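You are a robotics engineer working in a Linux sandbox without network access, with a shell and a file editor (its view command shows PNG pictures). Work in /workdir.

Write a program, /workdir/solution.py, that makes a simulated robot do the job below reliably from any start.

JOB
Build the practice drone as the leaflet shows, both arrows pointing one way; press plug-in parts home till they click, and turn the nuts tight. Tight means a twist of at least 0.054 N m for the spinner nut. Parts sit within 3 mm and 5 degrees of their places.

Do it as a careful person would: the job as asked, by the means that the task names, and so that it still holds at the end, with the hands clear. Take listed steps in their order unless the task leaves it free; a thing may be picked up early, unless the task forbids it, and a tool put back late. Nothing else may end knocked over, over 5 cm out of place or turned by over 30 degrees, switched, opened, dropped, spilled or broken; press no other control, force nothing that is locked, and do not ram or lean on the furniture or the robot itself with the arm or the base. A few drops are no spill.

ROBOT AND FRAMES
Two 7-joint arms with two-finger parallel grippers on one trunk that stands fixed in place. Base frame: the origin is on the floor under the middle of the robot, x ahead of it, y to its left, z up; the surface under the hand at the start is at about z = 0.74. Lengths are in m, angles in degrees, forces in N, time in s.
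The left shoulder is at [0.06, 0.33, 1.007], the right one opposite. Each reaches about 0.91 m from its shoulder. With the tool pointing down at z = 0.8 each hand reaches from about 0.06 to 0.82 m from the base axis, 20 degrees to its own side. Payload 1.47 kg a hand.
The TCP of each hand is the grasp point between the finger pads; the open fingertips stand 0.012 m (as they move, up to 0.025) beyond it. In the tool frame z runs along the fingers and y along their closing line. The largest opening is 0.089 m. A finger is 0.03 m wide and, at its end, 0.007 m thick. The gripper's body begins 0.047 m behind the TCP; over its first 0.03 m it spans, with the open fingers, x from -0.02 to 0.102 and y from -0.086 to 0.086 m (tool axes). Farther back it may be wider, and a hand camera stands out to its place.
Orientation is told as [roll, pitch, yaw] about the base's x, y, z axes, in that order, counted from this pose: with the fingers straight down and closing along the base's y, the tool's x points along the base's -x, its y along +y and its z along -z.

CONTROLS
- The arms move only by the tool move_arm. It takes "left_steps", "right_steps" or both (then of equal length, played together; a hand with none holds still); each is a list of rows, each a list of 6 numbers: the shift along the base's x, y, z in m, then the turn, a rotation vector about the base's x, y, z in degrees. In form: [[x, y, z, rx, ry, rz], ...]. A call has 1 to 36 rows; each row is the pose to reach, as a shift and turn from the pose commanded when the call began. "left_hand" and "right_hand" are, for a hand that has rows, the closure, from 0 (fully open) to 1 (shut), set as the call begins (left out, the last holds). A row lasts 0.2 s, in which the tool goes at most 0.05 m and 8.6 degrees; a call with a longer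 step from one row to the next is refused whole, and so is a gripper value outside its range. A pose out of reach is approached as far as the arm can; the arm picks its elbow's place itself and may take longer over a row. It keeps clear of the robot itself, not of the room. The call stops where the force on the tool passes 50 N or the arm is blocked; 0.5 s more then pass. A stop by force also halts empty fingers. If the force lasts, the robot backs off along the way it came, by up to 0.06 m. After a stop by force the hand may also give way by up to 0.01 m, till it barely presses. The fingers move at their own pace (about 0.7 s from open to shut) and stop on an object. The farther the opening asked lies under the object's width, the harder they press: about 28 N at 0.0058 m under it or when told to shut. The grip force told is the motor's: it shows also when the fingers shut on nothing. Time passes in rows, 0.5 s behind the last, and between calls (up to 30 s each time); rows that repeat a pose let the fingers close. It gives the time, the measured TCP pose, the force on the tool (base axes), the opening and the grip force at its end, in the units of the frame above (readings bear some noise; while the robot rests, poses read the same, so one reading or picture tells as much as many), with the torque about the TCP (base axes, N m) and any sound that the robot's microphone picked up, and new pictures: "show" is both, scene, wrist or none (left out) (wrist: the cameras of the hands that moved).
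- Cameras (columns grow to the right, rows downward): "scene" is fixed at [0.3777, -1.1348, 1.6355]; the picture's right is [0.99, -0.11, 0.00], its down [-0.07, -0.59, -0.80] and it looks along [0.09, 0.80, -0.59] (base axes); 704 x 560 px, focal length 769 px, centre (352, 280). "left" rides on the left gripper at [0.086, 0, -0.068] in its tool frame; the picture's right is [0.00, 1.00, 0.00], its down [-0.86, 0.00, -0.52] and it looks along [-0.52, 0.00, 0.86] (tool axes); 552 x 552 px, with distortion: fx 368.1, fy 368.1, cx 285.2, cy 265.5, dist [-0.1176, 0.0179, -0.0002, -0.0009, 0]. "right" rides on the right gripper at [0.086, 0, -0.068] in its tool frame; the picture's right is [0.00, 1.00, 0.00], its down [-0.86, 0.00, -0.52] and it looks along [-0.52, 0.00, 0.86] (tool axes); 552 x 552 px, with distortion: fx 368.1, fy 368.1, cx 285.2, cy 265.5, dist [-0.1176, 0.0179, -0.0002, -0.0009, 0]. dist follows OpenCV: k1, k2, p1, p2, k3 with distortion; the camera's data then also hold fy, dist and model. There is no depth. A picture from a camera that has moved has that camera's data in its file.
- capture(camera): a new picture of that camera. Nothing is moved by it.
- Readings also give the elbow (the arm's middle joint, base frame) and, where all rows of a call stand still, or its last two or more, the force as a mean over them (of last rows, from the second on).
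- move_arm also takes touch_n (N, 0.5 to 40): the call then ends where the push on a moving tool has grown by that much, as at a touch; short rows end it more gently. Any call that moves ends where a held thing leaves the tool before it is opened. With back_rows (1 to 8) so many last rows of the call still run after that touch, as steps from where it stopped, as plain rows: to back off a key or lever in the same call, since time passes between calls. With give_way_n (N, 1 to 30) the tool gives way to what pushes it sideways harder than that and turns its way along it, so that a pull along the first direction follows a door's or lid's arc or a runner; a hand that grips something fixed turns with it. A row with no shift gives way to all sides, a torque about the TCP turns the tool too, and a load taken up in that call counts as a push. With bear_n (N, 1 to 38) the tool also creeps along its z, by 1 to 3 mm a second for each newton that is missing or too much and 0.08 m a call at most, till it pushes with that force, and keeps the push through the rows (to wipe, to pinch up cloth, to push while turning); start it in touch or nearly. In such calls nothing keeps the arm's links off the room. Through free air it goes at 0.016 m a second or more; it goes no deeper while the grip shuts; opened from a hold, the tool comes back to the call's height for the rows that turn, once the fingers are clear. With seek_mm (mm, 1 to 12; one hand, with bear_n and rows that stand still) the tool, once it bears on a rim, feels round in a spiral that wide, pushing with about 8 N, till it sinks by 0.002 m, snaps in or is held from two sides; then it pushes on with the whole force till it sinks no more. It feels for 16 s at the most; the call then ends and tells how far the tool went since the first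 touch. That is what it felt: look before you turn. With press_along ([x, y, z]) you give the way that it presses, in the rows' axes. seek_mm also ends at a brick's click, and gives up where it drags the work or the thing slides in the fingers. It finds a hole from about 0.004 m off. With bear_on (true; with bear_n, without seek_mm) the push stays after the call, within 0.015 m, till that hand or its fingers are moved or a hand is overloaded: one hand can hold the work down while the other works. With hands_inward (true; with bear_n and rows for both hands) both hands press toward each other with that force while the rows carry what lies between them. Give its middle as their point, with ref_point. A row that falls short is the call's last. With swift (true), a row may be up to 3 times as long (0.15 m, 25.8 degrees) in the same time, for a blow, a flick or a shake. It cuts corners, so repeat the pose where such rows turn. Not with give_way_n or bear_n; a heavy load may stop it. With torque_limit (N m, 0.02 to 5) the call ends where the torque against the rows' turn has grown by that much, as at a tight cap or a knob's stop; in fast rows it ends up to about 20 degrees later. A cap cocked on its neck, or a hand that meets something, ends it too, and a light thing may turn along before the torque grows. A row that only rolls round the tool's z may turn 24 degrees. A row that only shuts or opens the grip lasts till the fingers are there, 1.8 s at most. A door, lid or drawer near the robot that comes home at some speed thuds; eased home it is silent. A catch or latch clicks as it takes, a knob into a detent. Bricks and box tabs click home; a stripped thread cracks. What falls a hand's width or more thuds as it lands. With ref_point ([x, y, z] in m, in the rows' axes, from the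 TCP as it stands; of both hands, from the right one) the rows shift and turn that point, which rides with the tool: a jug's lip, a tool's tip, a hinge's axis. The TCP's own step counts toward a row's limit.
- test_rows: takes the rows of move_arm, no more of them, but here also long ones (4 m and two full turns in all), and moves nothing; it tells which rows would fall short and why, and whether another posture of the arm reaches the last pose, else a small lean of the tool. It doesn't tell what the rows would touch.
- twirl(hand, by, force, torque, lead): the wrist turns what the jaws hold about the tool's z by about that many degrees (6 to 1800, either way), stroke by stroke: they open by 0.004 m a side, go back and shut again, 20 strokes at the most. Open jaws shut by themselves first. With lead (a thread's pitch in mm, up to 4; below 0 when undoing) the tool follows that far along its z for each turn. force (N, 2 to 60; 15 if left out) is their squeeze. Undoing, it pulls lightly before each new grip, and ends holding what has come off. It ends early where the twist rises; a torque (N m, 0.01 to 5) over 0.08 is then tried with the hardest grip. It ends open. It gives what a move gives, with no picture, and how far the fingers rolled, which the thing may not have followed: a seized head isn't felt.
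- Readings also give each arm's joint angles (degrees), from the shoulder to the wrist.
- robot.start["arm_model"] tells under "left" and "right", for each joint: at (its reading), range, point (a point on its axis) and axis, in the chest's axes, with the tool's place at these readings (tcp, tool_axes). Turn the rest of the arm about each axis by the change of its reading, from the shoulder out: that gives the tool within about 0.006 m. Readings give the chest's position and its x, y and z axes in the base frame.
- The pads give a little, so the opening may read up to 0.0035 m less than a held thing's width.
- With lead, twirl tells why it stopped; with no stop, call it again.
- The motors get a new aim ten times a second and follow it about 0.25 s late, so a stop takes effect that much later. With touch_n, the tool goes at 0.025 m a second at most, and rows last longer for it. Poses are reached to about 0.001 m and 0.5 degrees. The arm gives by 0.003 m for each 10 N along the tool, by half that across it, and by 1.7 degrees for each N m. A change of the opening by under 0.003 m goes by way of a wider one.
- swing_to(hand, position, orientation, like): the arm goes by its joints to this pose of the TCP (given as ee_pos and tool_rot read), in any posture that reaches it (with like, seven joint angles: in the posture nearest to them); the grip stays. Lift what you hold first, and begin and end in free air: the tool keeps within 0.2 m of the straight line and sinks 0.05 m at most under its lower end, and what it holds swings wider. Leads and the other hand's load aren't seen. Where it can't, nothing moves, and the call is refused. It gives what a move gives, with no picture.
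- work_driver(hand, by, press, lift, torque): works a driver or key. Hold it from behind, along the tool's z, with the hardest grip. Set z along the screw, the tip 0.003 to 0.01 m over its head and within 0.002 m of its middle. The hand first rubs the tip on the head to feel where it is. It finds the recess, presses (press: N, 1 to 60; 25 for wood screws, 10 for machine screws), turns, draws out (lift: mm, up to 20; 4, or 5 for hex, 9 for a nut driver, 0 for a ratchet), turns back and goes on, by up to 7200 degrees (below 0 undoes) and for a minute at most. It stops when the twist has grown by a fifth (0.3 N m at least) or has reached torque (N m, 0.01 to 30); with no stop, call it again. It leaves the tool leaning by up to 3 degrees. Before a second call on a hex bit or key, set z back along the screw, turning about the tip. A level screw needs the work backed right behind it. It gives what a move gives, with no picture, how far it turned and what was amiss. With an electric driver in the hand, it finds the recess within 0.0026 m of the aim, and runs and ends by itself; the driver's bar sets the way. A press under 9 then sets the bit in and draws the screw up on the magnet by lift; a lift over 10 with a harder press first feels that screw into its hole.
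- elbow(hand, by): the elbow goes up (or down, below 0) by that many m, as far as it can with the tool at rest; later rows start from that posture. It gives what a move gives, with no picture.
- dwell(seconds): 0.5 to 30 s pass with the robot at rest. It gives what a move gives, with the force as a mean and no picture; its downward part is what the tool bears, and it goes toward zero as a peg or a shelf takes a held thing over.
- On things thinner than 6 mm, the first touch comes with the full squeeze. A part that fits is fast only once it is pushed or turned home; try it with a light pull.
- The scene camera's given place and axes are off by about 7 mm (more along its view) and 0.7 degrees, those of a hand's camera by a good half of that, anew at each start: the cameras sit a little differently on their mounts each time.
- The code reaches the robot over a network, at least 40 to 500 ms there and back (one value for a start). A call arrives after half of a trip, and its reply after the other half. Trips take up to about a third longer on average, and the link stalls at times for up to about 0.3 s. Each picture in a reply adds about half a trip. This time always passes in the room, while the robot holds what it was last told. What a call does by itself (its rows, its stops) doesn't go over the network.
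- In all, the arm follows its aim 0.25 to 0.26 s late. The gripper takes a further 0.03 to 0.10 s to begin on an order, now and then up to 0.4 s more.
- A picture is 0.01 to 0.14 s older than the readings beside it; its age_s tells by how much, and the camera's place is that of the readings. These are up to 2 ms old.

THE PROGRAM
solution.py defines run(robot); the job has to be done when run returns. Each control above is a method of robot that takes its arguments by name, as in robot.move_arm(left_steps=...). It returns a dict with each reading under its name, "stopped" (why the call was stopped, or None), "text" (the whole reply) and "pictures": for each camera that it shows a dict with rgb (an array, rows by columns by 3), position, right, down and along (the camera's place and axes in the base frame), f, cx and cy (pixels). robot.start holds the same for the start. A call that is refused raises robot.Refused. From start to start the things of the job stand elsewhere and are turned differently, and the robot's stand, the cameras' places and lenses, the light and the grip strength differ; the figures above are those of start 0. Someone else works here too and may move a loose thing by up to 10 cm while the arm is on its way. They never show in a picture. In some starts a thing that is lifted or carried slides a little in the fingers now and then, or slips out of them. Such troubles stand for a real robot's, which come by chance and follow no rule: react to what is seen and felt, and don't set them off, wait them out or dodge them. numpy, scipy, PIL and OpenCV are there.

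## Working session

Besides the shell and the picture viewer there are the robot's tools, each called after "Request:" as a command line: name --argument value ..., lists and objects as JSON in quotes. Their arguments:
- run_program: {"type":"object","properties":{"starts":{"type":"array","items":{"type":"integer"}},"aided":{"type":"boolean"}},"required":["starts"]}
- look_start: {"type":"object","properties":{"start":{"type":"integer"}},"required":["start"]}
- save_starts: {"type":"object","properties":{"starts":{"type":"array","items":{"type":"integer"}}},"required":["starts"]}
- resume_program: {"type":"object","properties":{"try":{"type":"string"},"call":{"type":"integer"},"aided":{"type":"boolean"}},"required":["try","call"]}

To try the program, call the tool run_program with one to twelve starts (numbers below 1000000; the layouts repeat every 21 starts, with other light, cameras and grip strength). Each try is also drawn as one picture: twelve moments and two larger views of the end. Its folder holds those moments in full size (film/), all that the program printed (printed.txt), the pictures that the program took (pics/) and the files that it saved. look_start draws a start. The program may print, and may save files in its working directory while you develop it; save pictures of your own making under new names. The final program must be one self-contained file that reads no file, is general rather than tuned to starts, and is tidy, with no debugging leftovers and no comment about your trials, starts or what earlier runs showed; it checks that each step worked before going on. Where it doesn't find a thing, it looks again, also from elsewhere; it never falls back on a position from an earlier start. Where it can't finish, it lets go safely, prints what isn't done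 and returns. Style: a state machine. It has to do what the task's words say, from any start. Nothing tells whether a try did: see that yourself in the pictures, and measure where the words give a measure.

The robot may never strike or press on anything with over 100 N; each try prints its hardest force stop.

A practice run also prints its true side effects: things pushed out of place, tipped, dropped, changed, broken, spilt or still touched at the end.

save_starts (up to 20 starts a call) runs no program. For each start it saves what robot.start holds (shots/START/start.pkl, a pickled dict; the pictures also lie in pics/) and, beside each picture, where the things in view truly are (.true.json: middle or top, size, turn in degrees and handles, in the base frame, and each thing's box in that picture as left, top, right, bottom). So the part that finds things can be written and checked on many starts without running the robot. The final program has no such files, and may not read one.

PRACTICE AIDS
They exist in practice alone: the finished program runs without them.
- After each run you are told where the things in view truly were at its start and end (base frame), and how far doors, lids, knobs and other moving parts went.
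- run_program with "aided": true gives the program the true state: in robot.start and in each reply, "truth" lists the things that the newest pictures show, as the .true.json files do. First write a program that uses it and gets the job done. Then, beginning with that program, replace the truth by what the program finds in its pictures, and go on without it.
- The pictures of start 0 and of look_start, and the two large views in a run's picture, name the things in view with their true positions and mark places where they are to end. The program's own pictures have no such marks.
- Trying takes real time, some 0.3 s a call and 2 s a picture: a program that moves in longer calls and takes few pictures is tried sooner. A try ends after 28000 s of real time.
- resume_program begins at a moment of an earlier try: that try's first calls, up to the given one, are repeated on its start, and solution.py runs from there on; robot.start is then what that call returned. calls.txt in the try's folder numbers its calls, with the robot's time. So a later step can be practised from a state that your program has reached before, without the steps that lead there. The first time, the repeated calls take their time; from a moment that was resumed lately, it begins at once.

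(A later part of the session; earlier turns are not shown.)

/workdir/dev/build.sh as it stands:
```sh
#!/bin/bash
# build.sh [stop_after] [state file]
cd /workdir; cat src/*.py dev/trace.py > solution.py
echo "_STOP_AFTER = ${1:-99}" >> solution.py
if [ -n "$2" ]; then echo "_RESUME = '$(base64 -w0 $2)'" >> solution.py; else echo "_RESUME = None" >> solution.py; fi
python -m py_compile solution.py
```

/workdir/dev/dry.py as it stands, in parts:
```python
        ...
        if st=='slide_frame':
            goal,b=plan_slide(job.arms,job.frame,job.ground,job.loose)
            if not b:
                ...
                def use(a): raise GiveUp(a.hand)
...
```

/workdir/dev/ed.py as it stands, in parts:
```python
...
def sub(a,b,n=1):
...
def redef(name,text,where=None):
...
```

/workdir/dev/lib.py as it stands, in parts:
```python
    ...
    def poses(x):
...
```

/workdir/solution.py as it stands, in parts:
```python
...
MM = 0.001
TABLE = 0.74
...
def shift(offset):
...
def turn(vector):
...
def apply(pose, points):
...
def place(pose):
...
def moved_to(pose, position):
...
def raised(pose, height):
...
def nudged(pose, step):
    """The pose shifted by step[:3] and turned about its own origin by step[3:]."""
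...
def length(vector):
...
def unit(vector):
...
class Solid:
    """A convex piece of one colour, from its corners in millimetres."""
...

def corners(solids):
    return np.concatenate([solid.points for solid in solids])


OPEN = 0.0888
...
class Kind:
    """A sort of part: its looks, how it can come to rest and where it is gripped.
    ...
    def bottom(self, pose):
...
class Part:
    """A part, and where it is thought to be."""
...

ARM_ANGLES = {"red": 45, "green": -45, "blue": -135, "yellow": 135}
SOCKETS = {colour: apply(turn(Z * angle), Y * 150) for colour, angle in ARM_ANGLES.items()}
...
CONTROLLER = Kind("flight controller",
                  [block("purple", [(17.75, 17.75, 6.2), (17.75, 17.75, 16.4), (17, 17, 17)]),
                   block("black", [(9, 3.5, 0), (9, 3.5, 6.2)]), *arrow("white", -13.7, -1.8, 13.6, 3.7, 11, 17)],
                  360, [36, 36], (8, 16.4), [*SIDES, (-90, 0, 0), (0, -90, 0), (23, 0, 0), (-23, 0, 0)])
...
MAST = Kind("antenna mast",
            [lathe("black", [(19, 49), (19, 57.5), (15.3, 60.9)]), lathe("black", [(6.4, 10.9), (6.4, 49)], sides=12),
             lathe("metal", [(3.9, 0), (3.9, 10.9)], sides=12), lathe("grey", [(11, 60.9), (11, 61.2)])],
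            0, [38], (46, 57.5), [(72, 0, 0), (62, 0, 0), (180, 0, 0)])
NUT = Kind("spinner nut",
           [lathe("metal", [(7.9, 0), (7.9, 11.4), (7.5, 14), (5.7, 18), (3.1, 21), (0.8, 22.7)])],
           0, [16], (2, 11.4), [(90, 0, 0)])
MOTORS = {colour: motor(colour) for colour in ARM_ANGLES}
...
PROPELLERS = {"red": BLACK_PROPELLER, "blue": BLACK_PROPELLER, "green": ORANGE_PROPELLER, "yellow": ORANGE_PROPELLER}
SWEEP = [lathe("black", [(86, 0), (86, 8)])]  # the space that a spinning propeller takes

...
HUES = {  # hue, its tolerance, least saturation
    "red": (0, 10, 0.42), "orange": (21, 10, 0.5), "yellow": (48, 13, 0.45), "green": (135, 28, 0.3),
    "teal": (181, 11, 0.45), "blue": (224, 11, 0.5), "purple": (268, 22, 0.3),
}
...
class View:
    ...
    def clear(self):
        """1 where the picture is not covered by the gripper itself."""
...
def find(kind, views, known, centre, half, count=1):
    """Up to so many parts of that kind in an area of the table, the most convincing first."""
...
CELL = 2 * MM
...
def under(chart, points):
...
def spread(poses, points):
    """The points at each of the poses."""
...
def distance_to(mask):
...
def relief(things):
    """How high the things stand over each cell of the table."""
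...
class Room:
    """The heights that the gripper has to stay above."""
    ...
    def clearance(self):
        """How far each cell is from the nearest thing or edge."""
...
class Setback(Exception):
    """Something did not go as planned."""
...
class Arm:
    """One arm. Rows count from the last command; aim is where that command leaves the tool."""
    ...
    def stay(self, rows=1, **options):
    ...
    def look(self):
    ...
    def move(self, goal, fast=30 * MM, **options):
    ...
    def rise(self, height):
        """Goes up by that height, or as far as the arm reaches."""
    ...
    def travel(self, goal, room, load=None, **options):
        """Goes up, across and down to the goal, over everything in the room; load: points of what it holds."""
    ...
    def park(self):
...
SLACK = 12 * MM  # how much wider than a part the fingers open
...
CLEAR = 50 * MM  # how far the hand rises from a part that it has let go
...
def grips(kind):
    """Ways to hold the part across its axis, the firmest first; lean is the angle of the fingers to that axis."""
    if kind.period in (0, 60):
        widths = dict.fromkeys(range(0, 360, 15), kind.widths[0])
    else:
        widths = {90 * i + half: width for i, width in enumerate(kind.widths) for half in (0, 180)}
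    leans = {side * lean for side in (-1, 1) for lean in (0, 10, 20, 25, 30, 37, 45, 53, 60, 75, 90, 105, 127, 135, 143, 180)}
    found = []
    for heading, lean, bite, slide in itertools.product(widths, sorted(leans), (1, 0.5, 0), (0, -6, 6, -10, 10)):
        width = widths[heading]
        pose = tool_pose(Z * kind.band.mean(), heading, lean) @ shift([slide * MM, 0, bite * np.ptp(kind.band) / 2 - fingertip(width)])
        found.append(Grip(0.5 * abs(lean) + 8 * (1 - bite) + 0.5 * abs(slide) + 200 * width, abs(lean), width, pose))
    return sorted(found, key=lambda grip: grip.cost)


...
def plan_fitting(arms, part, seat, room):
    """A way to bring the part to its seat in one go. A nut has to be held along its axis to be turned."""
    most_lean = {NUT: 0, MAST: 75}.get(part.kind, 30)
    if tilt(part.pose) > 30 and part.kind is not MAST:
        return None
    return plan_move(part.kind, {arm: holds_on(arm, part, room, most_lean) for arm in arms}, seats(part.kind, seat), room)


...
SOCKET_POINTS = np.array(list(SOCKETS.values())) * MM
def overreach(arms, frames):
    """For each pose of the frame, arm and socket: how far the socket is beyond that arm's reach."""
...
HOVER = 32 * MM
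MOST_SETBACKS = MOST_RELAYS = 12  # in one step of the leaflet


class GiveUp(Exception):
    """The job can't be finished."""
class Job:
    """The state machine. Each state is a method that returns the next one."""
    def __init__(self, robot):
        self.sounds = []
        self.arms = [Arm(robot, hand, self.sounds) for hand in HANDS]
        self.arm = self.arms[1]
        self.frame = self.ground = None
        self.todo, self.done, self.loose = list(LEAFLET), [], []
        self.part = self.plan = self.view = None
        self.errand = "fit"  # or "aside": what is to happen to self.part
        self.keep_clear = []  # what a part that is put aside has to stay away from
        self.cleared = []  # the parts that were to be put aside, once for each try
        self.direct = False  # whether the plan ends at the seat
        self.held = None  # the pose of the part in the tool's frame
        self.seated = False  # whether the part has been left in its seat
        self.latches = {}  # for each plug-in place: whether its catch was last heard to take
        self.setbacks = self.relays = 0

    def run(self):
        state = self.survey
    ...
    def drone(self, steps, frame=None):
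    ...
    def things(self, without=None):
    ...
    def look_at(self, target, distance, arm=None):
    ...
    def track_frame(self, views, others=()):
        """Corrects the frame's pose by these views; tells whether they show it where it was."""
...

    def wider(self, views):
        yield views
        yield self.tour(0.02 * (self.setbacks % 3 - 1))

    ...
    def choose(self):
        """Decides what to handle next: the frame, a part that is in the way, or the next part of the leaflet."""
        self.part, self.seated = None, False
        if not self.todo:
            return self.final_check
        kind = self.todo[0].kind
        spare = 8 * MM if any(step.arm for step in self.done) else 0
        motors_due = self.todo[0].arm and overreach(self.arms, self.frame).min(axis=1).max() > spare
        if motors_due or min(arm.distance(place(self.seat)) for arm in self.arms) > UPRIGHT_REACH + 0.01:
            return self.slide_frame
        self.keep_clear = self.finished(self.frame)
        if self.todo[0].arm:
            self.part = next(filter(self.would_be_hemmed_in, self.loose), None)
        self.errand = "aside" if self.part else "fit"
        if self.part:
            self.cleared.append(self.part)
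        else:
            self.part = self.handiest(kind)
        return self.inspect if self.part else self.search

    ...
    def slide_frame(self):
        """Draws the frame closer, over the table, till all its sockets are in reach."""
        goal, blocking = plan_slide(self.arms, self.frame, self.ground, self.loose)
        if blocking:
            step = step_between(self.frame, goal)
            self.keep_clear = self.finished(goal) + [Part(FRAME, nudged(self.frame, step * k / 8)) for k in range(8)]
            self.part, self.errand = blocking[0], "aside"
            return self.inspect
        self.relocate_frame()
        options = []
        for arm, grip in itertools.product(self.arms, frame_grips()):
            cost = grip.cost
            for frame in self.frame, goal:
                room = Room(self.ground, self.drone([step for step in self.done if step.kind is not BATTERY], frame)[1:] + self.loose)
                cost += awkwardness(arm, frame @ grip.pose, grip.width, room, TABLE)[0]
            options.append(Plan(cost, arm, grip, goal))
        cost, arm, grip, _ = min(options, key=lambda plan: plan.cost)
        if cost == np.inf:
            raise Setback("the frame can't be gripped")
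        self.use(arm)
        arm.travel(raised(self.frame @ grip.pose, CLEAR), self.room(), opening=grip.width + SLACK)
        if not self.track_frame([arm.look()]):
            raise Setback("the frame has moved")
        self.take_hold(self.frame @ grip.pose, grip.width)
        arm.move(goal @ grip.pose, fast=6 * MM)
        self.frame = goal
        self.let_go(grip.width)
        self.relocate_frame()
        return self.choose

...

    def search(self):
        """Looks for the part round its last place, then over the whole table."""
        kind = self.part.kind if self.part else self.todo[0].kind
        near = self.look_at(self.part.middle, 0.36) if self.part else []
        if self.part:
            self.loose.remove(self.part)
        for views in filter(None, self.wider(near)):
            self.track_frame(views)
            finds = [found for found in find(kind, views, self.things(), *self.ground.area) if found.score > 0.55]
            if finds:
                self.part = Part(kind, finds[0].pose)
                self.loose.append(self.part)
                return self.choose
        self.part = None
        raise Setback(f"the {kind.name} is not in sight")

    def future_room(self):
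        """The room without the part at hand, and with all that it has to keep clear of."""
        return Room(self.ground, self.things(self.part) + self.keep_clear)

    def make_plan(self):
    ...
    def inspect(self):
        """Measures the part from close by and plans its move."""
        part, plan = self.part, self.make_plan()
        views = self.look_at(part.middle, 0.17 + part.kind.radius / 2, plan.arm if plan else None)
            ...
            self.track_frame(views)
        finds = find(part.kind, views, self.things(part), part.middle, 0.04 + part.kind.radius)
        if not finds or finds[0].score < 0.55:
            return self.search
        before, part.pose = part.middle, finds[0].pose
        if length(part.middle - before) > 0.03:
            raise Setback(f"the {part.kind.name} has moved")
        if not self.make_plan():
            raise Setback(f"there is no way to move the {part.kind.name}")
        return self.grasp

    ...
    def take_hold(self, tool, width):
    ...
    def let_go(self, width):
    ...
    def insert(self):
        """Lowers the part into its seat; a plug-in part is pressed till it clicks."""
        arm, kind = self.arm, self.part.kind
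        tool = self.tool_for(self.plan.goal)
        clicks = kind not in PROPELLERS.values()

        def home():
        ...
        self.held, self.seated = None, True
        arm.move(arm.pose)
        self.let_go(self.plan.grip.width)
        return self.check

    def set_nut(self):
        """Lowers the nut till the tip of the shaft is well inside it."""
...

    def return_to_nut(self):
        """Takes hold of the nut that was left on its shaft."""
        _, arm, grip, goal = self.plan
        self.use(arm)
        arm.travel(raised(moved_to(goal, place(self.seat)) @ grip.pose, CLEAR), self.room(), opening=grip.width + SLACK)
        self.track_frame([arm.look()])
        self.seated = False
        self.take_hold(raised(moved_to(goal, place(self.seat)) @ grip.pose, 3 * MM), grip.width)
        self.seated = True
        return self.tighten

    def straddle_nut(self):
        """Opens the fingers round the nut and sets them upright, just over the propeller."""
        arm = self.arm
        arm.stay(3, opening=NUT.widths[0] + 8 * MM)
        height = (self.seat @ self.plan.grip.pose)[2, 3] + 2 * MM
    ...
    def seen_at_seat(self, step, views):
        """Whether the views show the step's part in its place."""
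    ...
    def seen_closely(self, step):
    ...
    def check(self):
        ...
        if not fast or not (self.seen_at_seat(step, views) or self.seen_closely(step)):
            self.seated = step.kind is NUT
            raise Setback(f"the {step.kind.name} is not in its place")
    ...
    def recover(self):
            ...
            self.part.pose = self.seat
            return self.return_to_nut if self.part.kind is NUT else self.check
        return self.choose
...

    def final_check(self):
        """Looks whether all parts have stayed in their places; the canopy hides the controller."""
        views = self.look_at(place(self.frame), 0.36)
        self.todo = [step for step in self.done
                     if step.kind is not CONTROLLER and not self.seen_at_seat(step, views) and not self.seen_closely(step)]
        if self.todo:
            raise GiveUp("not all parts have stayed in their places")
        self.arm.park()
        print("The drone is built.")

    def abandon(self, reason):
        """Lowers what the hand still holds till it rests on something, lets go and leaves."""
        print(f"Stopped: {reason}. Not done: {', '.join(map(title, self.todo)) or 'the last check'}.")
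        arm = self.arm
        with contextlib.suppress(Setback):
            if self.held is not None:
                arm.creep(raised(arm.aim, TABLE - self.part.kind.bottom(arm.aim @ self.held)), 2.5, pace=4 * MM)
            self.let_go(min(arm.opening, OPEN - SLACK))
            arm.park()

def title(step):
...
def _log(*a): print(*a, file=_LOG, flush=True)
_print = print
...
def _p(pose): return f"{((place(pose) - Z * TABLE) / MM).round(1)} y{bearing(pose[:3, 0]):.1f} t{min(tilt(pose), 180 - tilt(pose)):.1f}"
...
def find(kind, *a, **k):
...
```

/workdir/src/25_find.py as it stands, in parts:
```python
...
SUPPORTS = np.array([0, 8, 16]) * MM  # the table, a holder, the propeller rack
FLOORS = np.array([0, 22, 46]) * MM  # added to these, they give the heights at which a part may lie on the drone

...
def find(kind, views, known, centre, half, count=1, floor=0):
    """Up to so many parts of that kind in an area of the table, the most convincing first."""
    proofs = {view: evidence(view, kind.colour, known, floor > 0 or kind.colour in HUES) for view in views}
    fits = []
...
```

```bash
cd /workdir; cat > tmp/e.py <<'E'
import sys; sys.path.insert(0,'dev')
from ed import *
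sub("floor > 0 or kind.colour in HUES","floor > 0")
sub("FLOORS = np.array([0, 22, 46]) * MM","FLOORS = np.array([22, 46]) * MM")
sub('''def corners(solids):''','''def lifted(solid, height):
    return Solid(solid.colour, solid.points / MM + Z * height)


def corners(solids):''')
sub('''ARM_ANGLES = {''','''def rotor(colour):
    """A motor that has its propeller and nut on; it is held by the nut."""
    solids = [*MOTORS[colour].solids, lifted(PROPELLERS[colour].solids[0], 29.5), lifted(NUT.solids[0], 38.5)]
    return Kind(f"{colour} rotor", solids, 60, [16], (40.5, 49.9), [(90, 0, 0)])


ARM_ANGLES = {''')
sub('''SWEEP = [lathe''','''ROTORS = {colour: rotor(colour) for colour in ARM_ANGLES}
THREADED = (NUT, *ROTORS.values())
SWEEP = [lathe''')
sub('''    leans = {side * lean for side in (-1, 1) for lean in (0, 10, 20, 25, 30, 37, 45, 53, 60, 75, 90, 105, 127, 135, 143, 180)}
''','''    leans = (0, 10, 20, 25, 30, 37, 45, 53) + (() if kind in ROTORS.values() else (60, 75, 90, 105, 127, 135, 143, 180))
    leans = {side * lean for side in (-1, 1) for lean in leans}
''')
sub("most_lean = {NUT: 0, MAST: 75}.get(part.kind, 30)","most_lean = 0 if part.kind in THREADED else 75 if part.kind is MAST else 30")
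redef("plan_slide",'''
def plan_slide(arms, drone, ground, loose, covered):
    """Where to slide the drone so that all sockets are in reach and the covered points lie free, and what is in the way."""
    frame = drone[0].pose
    steps = np.array([(x, y, 0, 0, 0, yaw) for x in np.arange(-0.24, 0.1, 0.015) for y in np.arange(-0.15, 0.16, 0.015)
                      for yaw in range(-40, 41, 10)])
    beyond = overreach(arms, [nudged(frame, step) for step in steps])
    fine = beyond.min(axis=1).max(axis=1) < -8 * MM
    steps, beyond = steps[fine], beyond[fine]
    paths = np.array([[nudged(frame, step * share) for share in np.linspace(0.1, 1, 10)] for step in steps])
    costs = (beyond > 0).sum(axis=(1, 2)) + 20 * np.maximum(beyond - 0.08, 0).sum(axis=(1, 2))
    costs += 10 * length(steps[:, :3]) + abs(steps[:, 5]) / 30
    space = Room(ground, []).clearance()
    least = np.minimum(under(space, apply(frame, SOCKET_POINTS)) - CELL, 0.025)
    costs[(under(space, spread(paths, SOCKET_POINTS)) < least).reshape(len(steps), -1).any(axis=1)] = np.inf
    shape = distance_to(relief(drone))
    backs = frame @ np.linalg.inv(paths)
    for point in covered:
        costs += 400 / len(covered) * np.maximum(0.05 - under(shape, spread(backs[:, -1], point[None]))[:, 0], 0)
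    blocking = []
    for part in loose:
        points = apply(part.pose, part.kind.points)
        points = points[ConvexHull(points[:, :2]).vertices]
        gaps = under(shape, spread(backs, points)).reshape(len(steps), -1).min(axis=1)
        blocking.append(gaps < min(under(shape, points).min() - CELL, 0.015))
        costs += blocking[-1] * (12 if part.kind is MAST or covered else 3)
    if costs.min(initial=np.inf) == np.inf:
        raise Setback("there is no room to slide the frame")
    return paths[costs.argmin(), -1], [part for part, blocks in zip(loose, blocking) if blocks[costs.argmin()]]
''')
sub('''        """Draws the frame closer, over the table, till all its sockets are in reach."""
        goal, blocking = plan_slide(self.arms, self.frame, self.ground, self.loose)
''','''        """Slides the frame over the table, to bring its sockets into reach or to get at something under it."""
        covered, self.covered = self.covered, []
        goal, blocking = plan_slide(self.arms, self.drone(self.done), self.ground, self.loose, covered)
''')
sub("        if motors_due or min(arm","        if self.covered or motors_due or min(arm")
sub('''        self.direct = False  #''','''        self.covered = []  # points on the table that the drone is to be slid away from
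        self.direct = False  #''')
sub('''        self.setbacks = self.relays = 0

    def run''','''        self.setbacks = self.relays = self.repairs = 0

    def run''')
sub('''    def wider(self, views):''','''    def sighting(self, kind, views, centre, half):
        """Where these views show the part at hand, on the table or else on the drone; None if they don't."""
        known = self.things(self.part)
        finds = find(kind, views, known, centre, half)
        if not finds or finds[0].score < 0.7:
            heights = TABLE + relief(known)
            finds += [found for floor in FLOORS for found in find(kind, views, known, centre, half, floor=floor)
                      if under(heights, apply(found.pose, kind.points)).max() > kind.bottom(found.pose) - 8 * MM]
        best = max(finds, key=lambda found: found.score, default=None)
        return best.pose if best and best.score > 0.55 else None

    def wider(self, views):''')
redef("search",'''
    def search(self):
        """Looks for the part round its last place, then over the whole table; failing that, on its shaft or under the drone."""
        kind = self.part.kind if self.part else self.todo[0].kind
        near = self.look_at(self.part.middle if self.part else place(self.frame), 0.36)
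        if self.part:
            self.loose.remove(self.part)
        for views in self.wider(near):
            self.track_frame(views)
            pose = self.sighting(kind, views, *self.ground.area)
            if pose is not None:
                self.loose.append(Part(kind, pose))
                return self.choose
        if self.todo[0].kind is NUT and self.setbacks % 4 == 1:
            self.part = Part(NUT, self.seat)
            return self.return_to_nut
        if self.setbacks % 4 == 3:
            self.covered = list(apply(self.frame, np.linspace(-Y, Y, 5) * 0.08))
        raise Setback(f"the {kind.name} is not in sight")
''')
sub('''        finds = find(part.kind, views, self.things(part), part.middle, 0.04 + part.kind.radius)
        if not finds or finds[0].score < 0.55:
            return self.search
        before, part.pose = part.middle, finds[0].pose
        if length(part.middle - before) > 0.03:
            raise Setback(f"the {part.kind.name} has moved")
        if not self.make_plan():
''','''        pose = self.sighting(part.kind, views, part.middle, 0.04 + part.kind.radius)
        if pose is None:
            return self.search
        before, part.pose = part.middle, pose
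        if length(part.middle - before) > 0.03:
            raise Setback(f"the {part.kind.name} has moved")
        if not self.make_plan():
            if under(distance_to(relief(self.drone(self.done))), part.middle) < 0.05:
                self.covered = [part.middle]
''')
sub('''        clicks = kind not in PROPELLERS.values()
''','''        clicks = kind not in (*PROPELLERS.values(), *THREADED)
''')
sub('''        arm.move(arm.pose)
        self.let_go(self.plan.grip.width)
''','''        arm.move(arm.pose)
        if kind in THREADED:
            return self.tighten
        self.let_go(self.plan.grip.width)
''')
redef("return_to_nut",'''
    def return_to_nut(self):
        """Takes hold of the nut, if it is on its shaft."""
        self.seated = False
        self.plan = plan_fitting(self.arms, self.part, self.seat, self.room(self.part))
        if not self.plan:
            raise Setback("the nut is out of reach")
        _, arm, grip, goal = self.plan
        self.use(arm)
        arm.travel(raised(goal @ grip.pose, CLEAR), self.room(), opening=grip.width + SLACK)
        self.track_frame([arm.look()])
        self.take_hold(raised(moved_to(goal, place(self.seat)) @ grip.pose, 3 * MM), grip.width)
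        self.seated = True
        return self.tighten
''')
sub("self.seated = step.kind is NUT","self.seated = step.kind in THREADED")
sub("return self.return_to_nut if self.part.kind is NUT else self.check","return self.return_to_nut if self.part.kind in THREADED else self.check")
sub('''        self.loose.remove(self.part)
        self.todo, self.done''','''        self.loose = [part for part in self.loose if part is not self.part]
        self.todo, self.done''')
redef("final_check",'''
    def final_check(self):
        """Looks whether all parts have stayed in their places (the canopy hides the controller), and refits those that haven't."""
        views = self.look_at(place(self.frame), 0.36)
        self.todo = [step for step in self.done
                     if step.kind is not CONTROLLER and not self.seen_at_seat(step, views) and not self.seen_closely(step)]
        if not self.todo:
            self.arm.park()
            print("The drone is built.")
            return None
        self.done = [step for step in self.done if title(step) not in map(title, self.todo)]
        rotors = [step._replace(kind=ROTORS[step.arm]) for step in self.todo if step.kind.colour == step.arm]
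        self.todo = rotors + [step for step in self.todo if all(step.arm != other.arm for other in rotors)]
        self.latches.clear()
        self.repairs += 1
        if self.repairs > MOST_REPAIRS or any(step.kind in PROPELLERS.values() for step in self.todo):
            raise GiveUp("not all parts have stayed in their places")
        return self.choose
''')
sub("MOST_SETBACKS = MOST_RELAYS = 12  # in one step of the leaflet\n","MOST_SETBACKS = MOST_RELAYS = 12  # in one step of the leaflet\nMOST_REPAIRS = 3  # after the last step\n")
E
python tmp/e.py; cat > dev/drop.py <<'E'

# ---- deliberate drops (development only)
_RNG = [None]; _DROPPED = set(); _ARMED = [False]
_follow = Arm.follow
def _dropping_follow(self, poses, **k):
    if _ARMED[0] and length((place(poses[-1]) - place(poses[0]))[:2]) > .05:
        _ARMED[0] = False; job = _JOB[0]; _DROPPED.add(title(job.todo[0]))
        far = np.array([length((place(p) - place(poses[-1]))[:2]) for p in poses])
        i = int(np.argmin(abs(far - _RNG[0].uniform(0, min(far[0], .22)))))
        i = max(i, 1); _follow(self, poses[:i]); _follow(self, poses[i:i + 1] * 2, opening=self.opening + 8 * MM)
        self.stay(3, opening=0); self.look()
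        _log("## DROP", title(job.todo[0]), _p(self.pose))
        print("D", job.part.kind.name, end=": "); _PEND[0] = True
        return "dropped"
    return _follow(self, poses, **k)
Arm.follow = _dropping_follow
_PEND = [False]
_carry = Job.carry
def _carry2(self):
    _RNG[0] = _RNG[0] or np.random.default_rng(int(self.frame[0, 3] * 1e7))
    _ARMED[0] = self.direct and title(self.todo[0]) not in _DROPPED and self.part.kind not in ROTORS.values() and _RNG[0].random() < _P_DROP
    try: return _carry(self)
    finally: _ARMED[0] = False
Job.carry = _carry2
def print(*a, **k):
    if "file" in k: return _print(*a, **k)
    _print("##", *a, file=_LOG, flush=True); t = str(a[0])
    if t.startswith("Fitted"):
        if _PEND[0]: _print("ok")
        _PEND[0] = False
    elif t.startswith("Trying"):
        if "dropped" not in t: _print(t.split()[-1][:6], end=" ")
    else: _print(*a, **k)
def _abandon(self, reason, real=Job.abandon):
    step = self.todo[0] if self.todo else None
    _print("FAIL", _N[0]); _log("## FAIL", reason); _PEND[0] = False
    if step is None or _N[0] > 1500: return
    self.held = None; self.arm.stay(3, opening=OPEN); self.arm.park()
    self.todo = [s for s in self.todo[1:] if not (step.arm and s.arm == step.arm)]; self.setbacks = self.relays = 0; self.covered = []
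    self.survey = lambda: self.choose; self.run()
Job.abandon = _abandon
MOST_SETBACKS = 7
_final = Job.final_check
def _final2(self):
    nuts = [s for s in self.done if s.kind is NUT]
    if nuts and "rotor" not in _DROPPED:
        _DROPPED.add("rotor"); step = nuts[_RNG[0].integers(len(nuts))]; seat = self.frame @ step.seat
        room = Room(self.ground, self.drone([s for s in self.done if s is not step]))
        _, arm, grip, goal = plan_fitting(self.arms, Part(NUT, seat), seat, room); self.use(arm)
        arm.travel(raised(goal @ grip.pose, CLEAR), self.room(), opening=.028); arm.look(); self.take_hold(raised(goal @ grip.pose, .002), .016)
        arm.rise(.012); out = apply(turn(Z * _RNG[0].uniform(-90, 90)), unit((place(seat) - place(self.frame)) * [1, 1, 0]))
        with contextlib.suppress(Setback): arm.move(shift(out * .022) @ arm.aim)
        arm.stay(3, opening=.05); arm.rise(.08); arm.park(); print("D rotor", step.arm, end=": "); _PEND[0] = True
    return _final(self)
Job.final_check = _final2
E
dev/build.sh; cat dev/drop.py >> solution.py; echo "_P_DROP = .6" >> solution.py; python -m py_compile solution.py; python -m pyflakes <(cat src/*.py) 2>&1 | head; cat dev/dry.py | head -40; cat dev/u3.py
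```

```text
python3.13: No module named pyflakes
from u3 import *
def jobof(k):
    if os.path.exists(k): return load(k)
    job=load('runs/015_start31/state_0088.pkz')
    job.frame=pickle.load(open(f'tmp/cal_{k}.pkl','rb'))[0];job.ground.__dict__.update(pickle.load(open(f'tmp/ground_{k}.pkl','rb')))
    job.loose=[Part(KINDS_[n],p) for n,p in pickle.load(open(f'tmp/parts_{k}.pkl','rb'))];return job
if __name__=='__main__':
  for k in sys.argv[1:]:
    job=jobof(k);t0=time.time();out=f'== {k} frame {place(job.frame)[:2].round(2)}:'
    for it in range(40):
        if not job.todo: break
        st=job.choose().__name__
        if st=='slide_frame':
            goal,b=plan_slide(job.arms,job.frame,job.ground,job.loose)
            if not b:
                s=step_between(job.frame,goal);out+=f' SLIDE{(s[:2]*1e3).round()}{s[5]:.0f}'
                job.relocate_frame=lambda:None
                def use(a): raise GiveUp(a.hand)
                job.use=use
                try: job.slide_frame()
                except Exception as e: out+=f'({e})'
                job.frame=goal;continue
            job.slide_frame()
        if not job.part: out+=' MISSING';job.done.append(job.todo.pop(0));continue
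        p=job.make_plan();nm=job.part.kind.name.split();nm=nm[0][0]+nm[-1][:3]
        if not p: out+=f' {nm}:NOPLAN({place(job.part.pose).round(2)} {job.errand})';job.loose.remove(job.part);continue
        if job.direct: out+=f' {nm}:{p.arm.hand[0]}{p.grip.lean or ""}'+(f'(c{p.cost:.0f})' if p.cost>25 else '');job.loose.remove(job.part);job.done.append(job.todo.pop(0));job.relays=0
        else: out+=f' {nm}:{job.errand.upper()}-{p.arm.hand[0]}{p.grip.lean or ""}{place(p.goal)[:2].round(2)}t{tilt(p.goal):.0f}';job.part.pose=p.goal if tilt(p.goal)>30 else shift(np.r_[place(p.goal)[:2],TABLE])@turn(Z*bearing(p.goal[:3,0]));job.relays+=1
    print(out,f'{time.time()-t0:.0f}s',flush=True)
from lib import *
import zlib
class R:
    class Refused(Exception): pass
_NAMES={k.name:k for k in KINDS}
def load(path):
    d=pickle.loads(zlib.decompress(open(path,'rb').read()))
    r=R();r.start=dict(pickle.load(open('/workdir/tmp/start.pkl','rb')));r.start.update(d['start']);job=Job(r)
    job.frame,job.held=d['frame'],d['held']
    job.done,job.todo=([Step(_NAMES[n],s,a) for n,s,a in d[key]] for key in('done','todo'))
    job.loose=[Part(_NAMES[n],p) for n,p in d['loose']];job.arm=job.arms[d['arm']]
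    for a,v in zip(job.arms,d['arms']): a.lens.error,a.lens.gain,a.aim,a.bias=v
    job.ground=Ground.__new__(Ground);job.ground.__dict__.update(d['ground'])
    return job
if __name__=='__main__':
    if not os.path.exists('tmp/start.pkl'): pickle.dump(survey(21)[0]['start'],open('tmp/start.pkl','wb'))
    job=load('runs/015_start31/state_0088.pkz');a=job.arms[0]
    print(a.kinematics.limits.T)
    for p in [tool_pose([.585,-.045,.85],-35,55),tool_pose([.607,-.06,.878],-35,31)]+[aimed_at(np.array([x,y,TABLE]),d,h,l) for x,y,d,h,l in SURVEY]:
        print(place(p).round(2),a.kinematics.solve(p)[0].round(),a.strain(p))
    job=load('runs/015_start22/state_0162.pkz')
    goal,b=plan_slide(job.arms,job.frame,job.ground,job.loose);print(place(job.frame),bearing(job.frame[:3,0]),step_between(job.frame,goal))
    for arm,grip in itertools.product(job.arms,frame_grips()):
        print(arm.hand,[(Room(job.ground,job.drone(job.done,f)[1:]+job.loose).intrusion(f@grip.pose,grip.width+SLACK).round(3),arm.strain(f@grip.pose).round()) for f in (job.frame,goal)])
    job=load('runs/015_start34/state_0107.pkz') if os.path.exists('runs/015_start34/state_0107.pkz') else load(sorted(glob.glob('runs/015_start34/state_*'))[1])
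    job.choose();p=job.make_plan();print(job.part.kind.name,p.grip.width,p.cost);room=job.room(job.part)
    for w in (0,4,8,12):
        t=p.goal@p.grip.pose;tips,body=gripper_points(round(p.grip.width/MM+w));tips,body=apply(t,tips),apply(t,body)
        print(w,(under(room.near,tips)-tips[:,2]).max(),(under(room.wide,body)+3*MM-body[:,2]).max())
```

```bash
cd /workdir; cat > tmp/e.py <<'E'
import sys; sys.path.insert(0,'dev')
from ed import *
sub("if self.todo[0].kind is NUT and self.setbacks % 4 == 1:","if self.todo[0].kind is NUT and self.part:")
E
python tmp/e.py; sed -i 's/plan_slide(job.arms,job.frame,job.ground,job.loose)/plan_slide(job.arms,job.drone(job.done),job.ground,job.loose,[])/' dev/dry.py; python dev/dry.py 22 28 29 2>&1 | cut -c1-600; dev/build.sh; cat dev/drop.py >> solution.py; echo "_P_DROP = .6" >> solution.py; python -m py_compile solution.py
```

```text
== 22 frame [0.61 0.17]: fcon:l ccan:r10(c33) bbat:l SLIDE[-105. -120.]0(left) rmot:l gmot:l bmot:l ymot:l amas:r bpro:l bpro:l opro:l opro:l snut:l snut:r snut:r snut:r 14s
== 28 frame [0.62 0.09]: fcon:l10 ccan:r10 bbat:r20(c30) SLIDE[-60. -15.]0(left) rmot:l snut:ASIDE-r[ 0.6  -0.15]t0 gmot:l snut:ASIDE-l[0.57 0.28]t0 bmot:l ymot:l amas:r bpro:l bpro:l opro:l10(c28) opro:l snut:FIT-r[ 0.56 -0.1 ]t0 snut:l snut:r snut:r snut:l 15s
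== 29 frame [0.56 0.1 ]: fcon:r ccan:r bbat:FIT-r20[ 0.71 -0.16]t0 bbat:r SLIDE[-30. -30.]-10(left) rmot:l snut:ASIDE-r[ 0.56 -0.18]t0 gmot:l bmot:l ymot:r amas:r bpro:l bpro:l opro:l opro:l snut:l snut:r snut:r snut:r 13s
```

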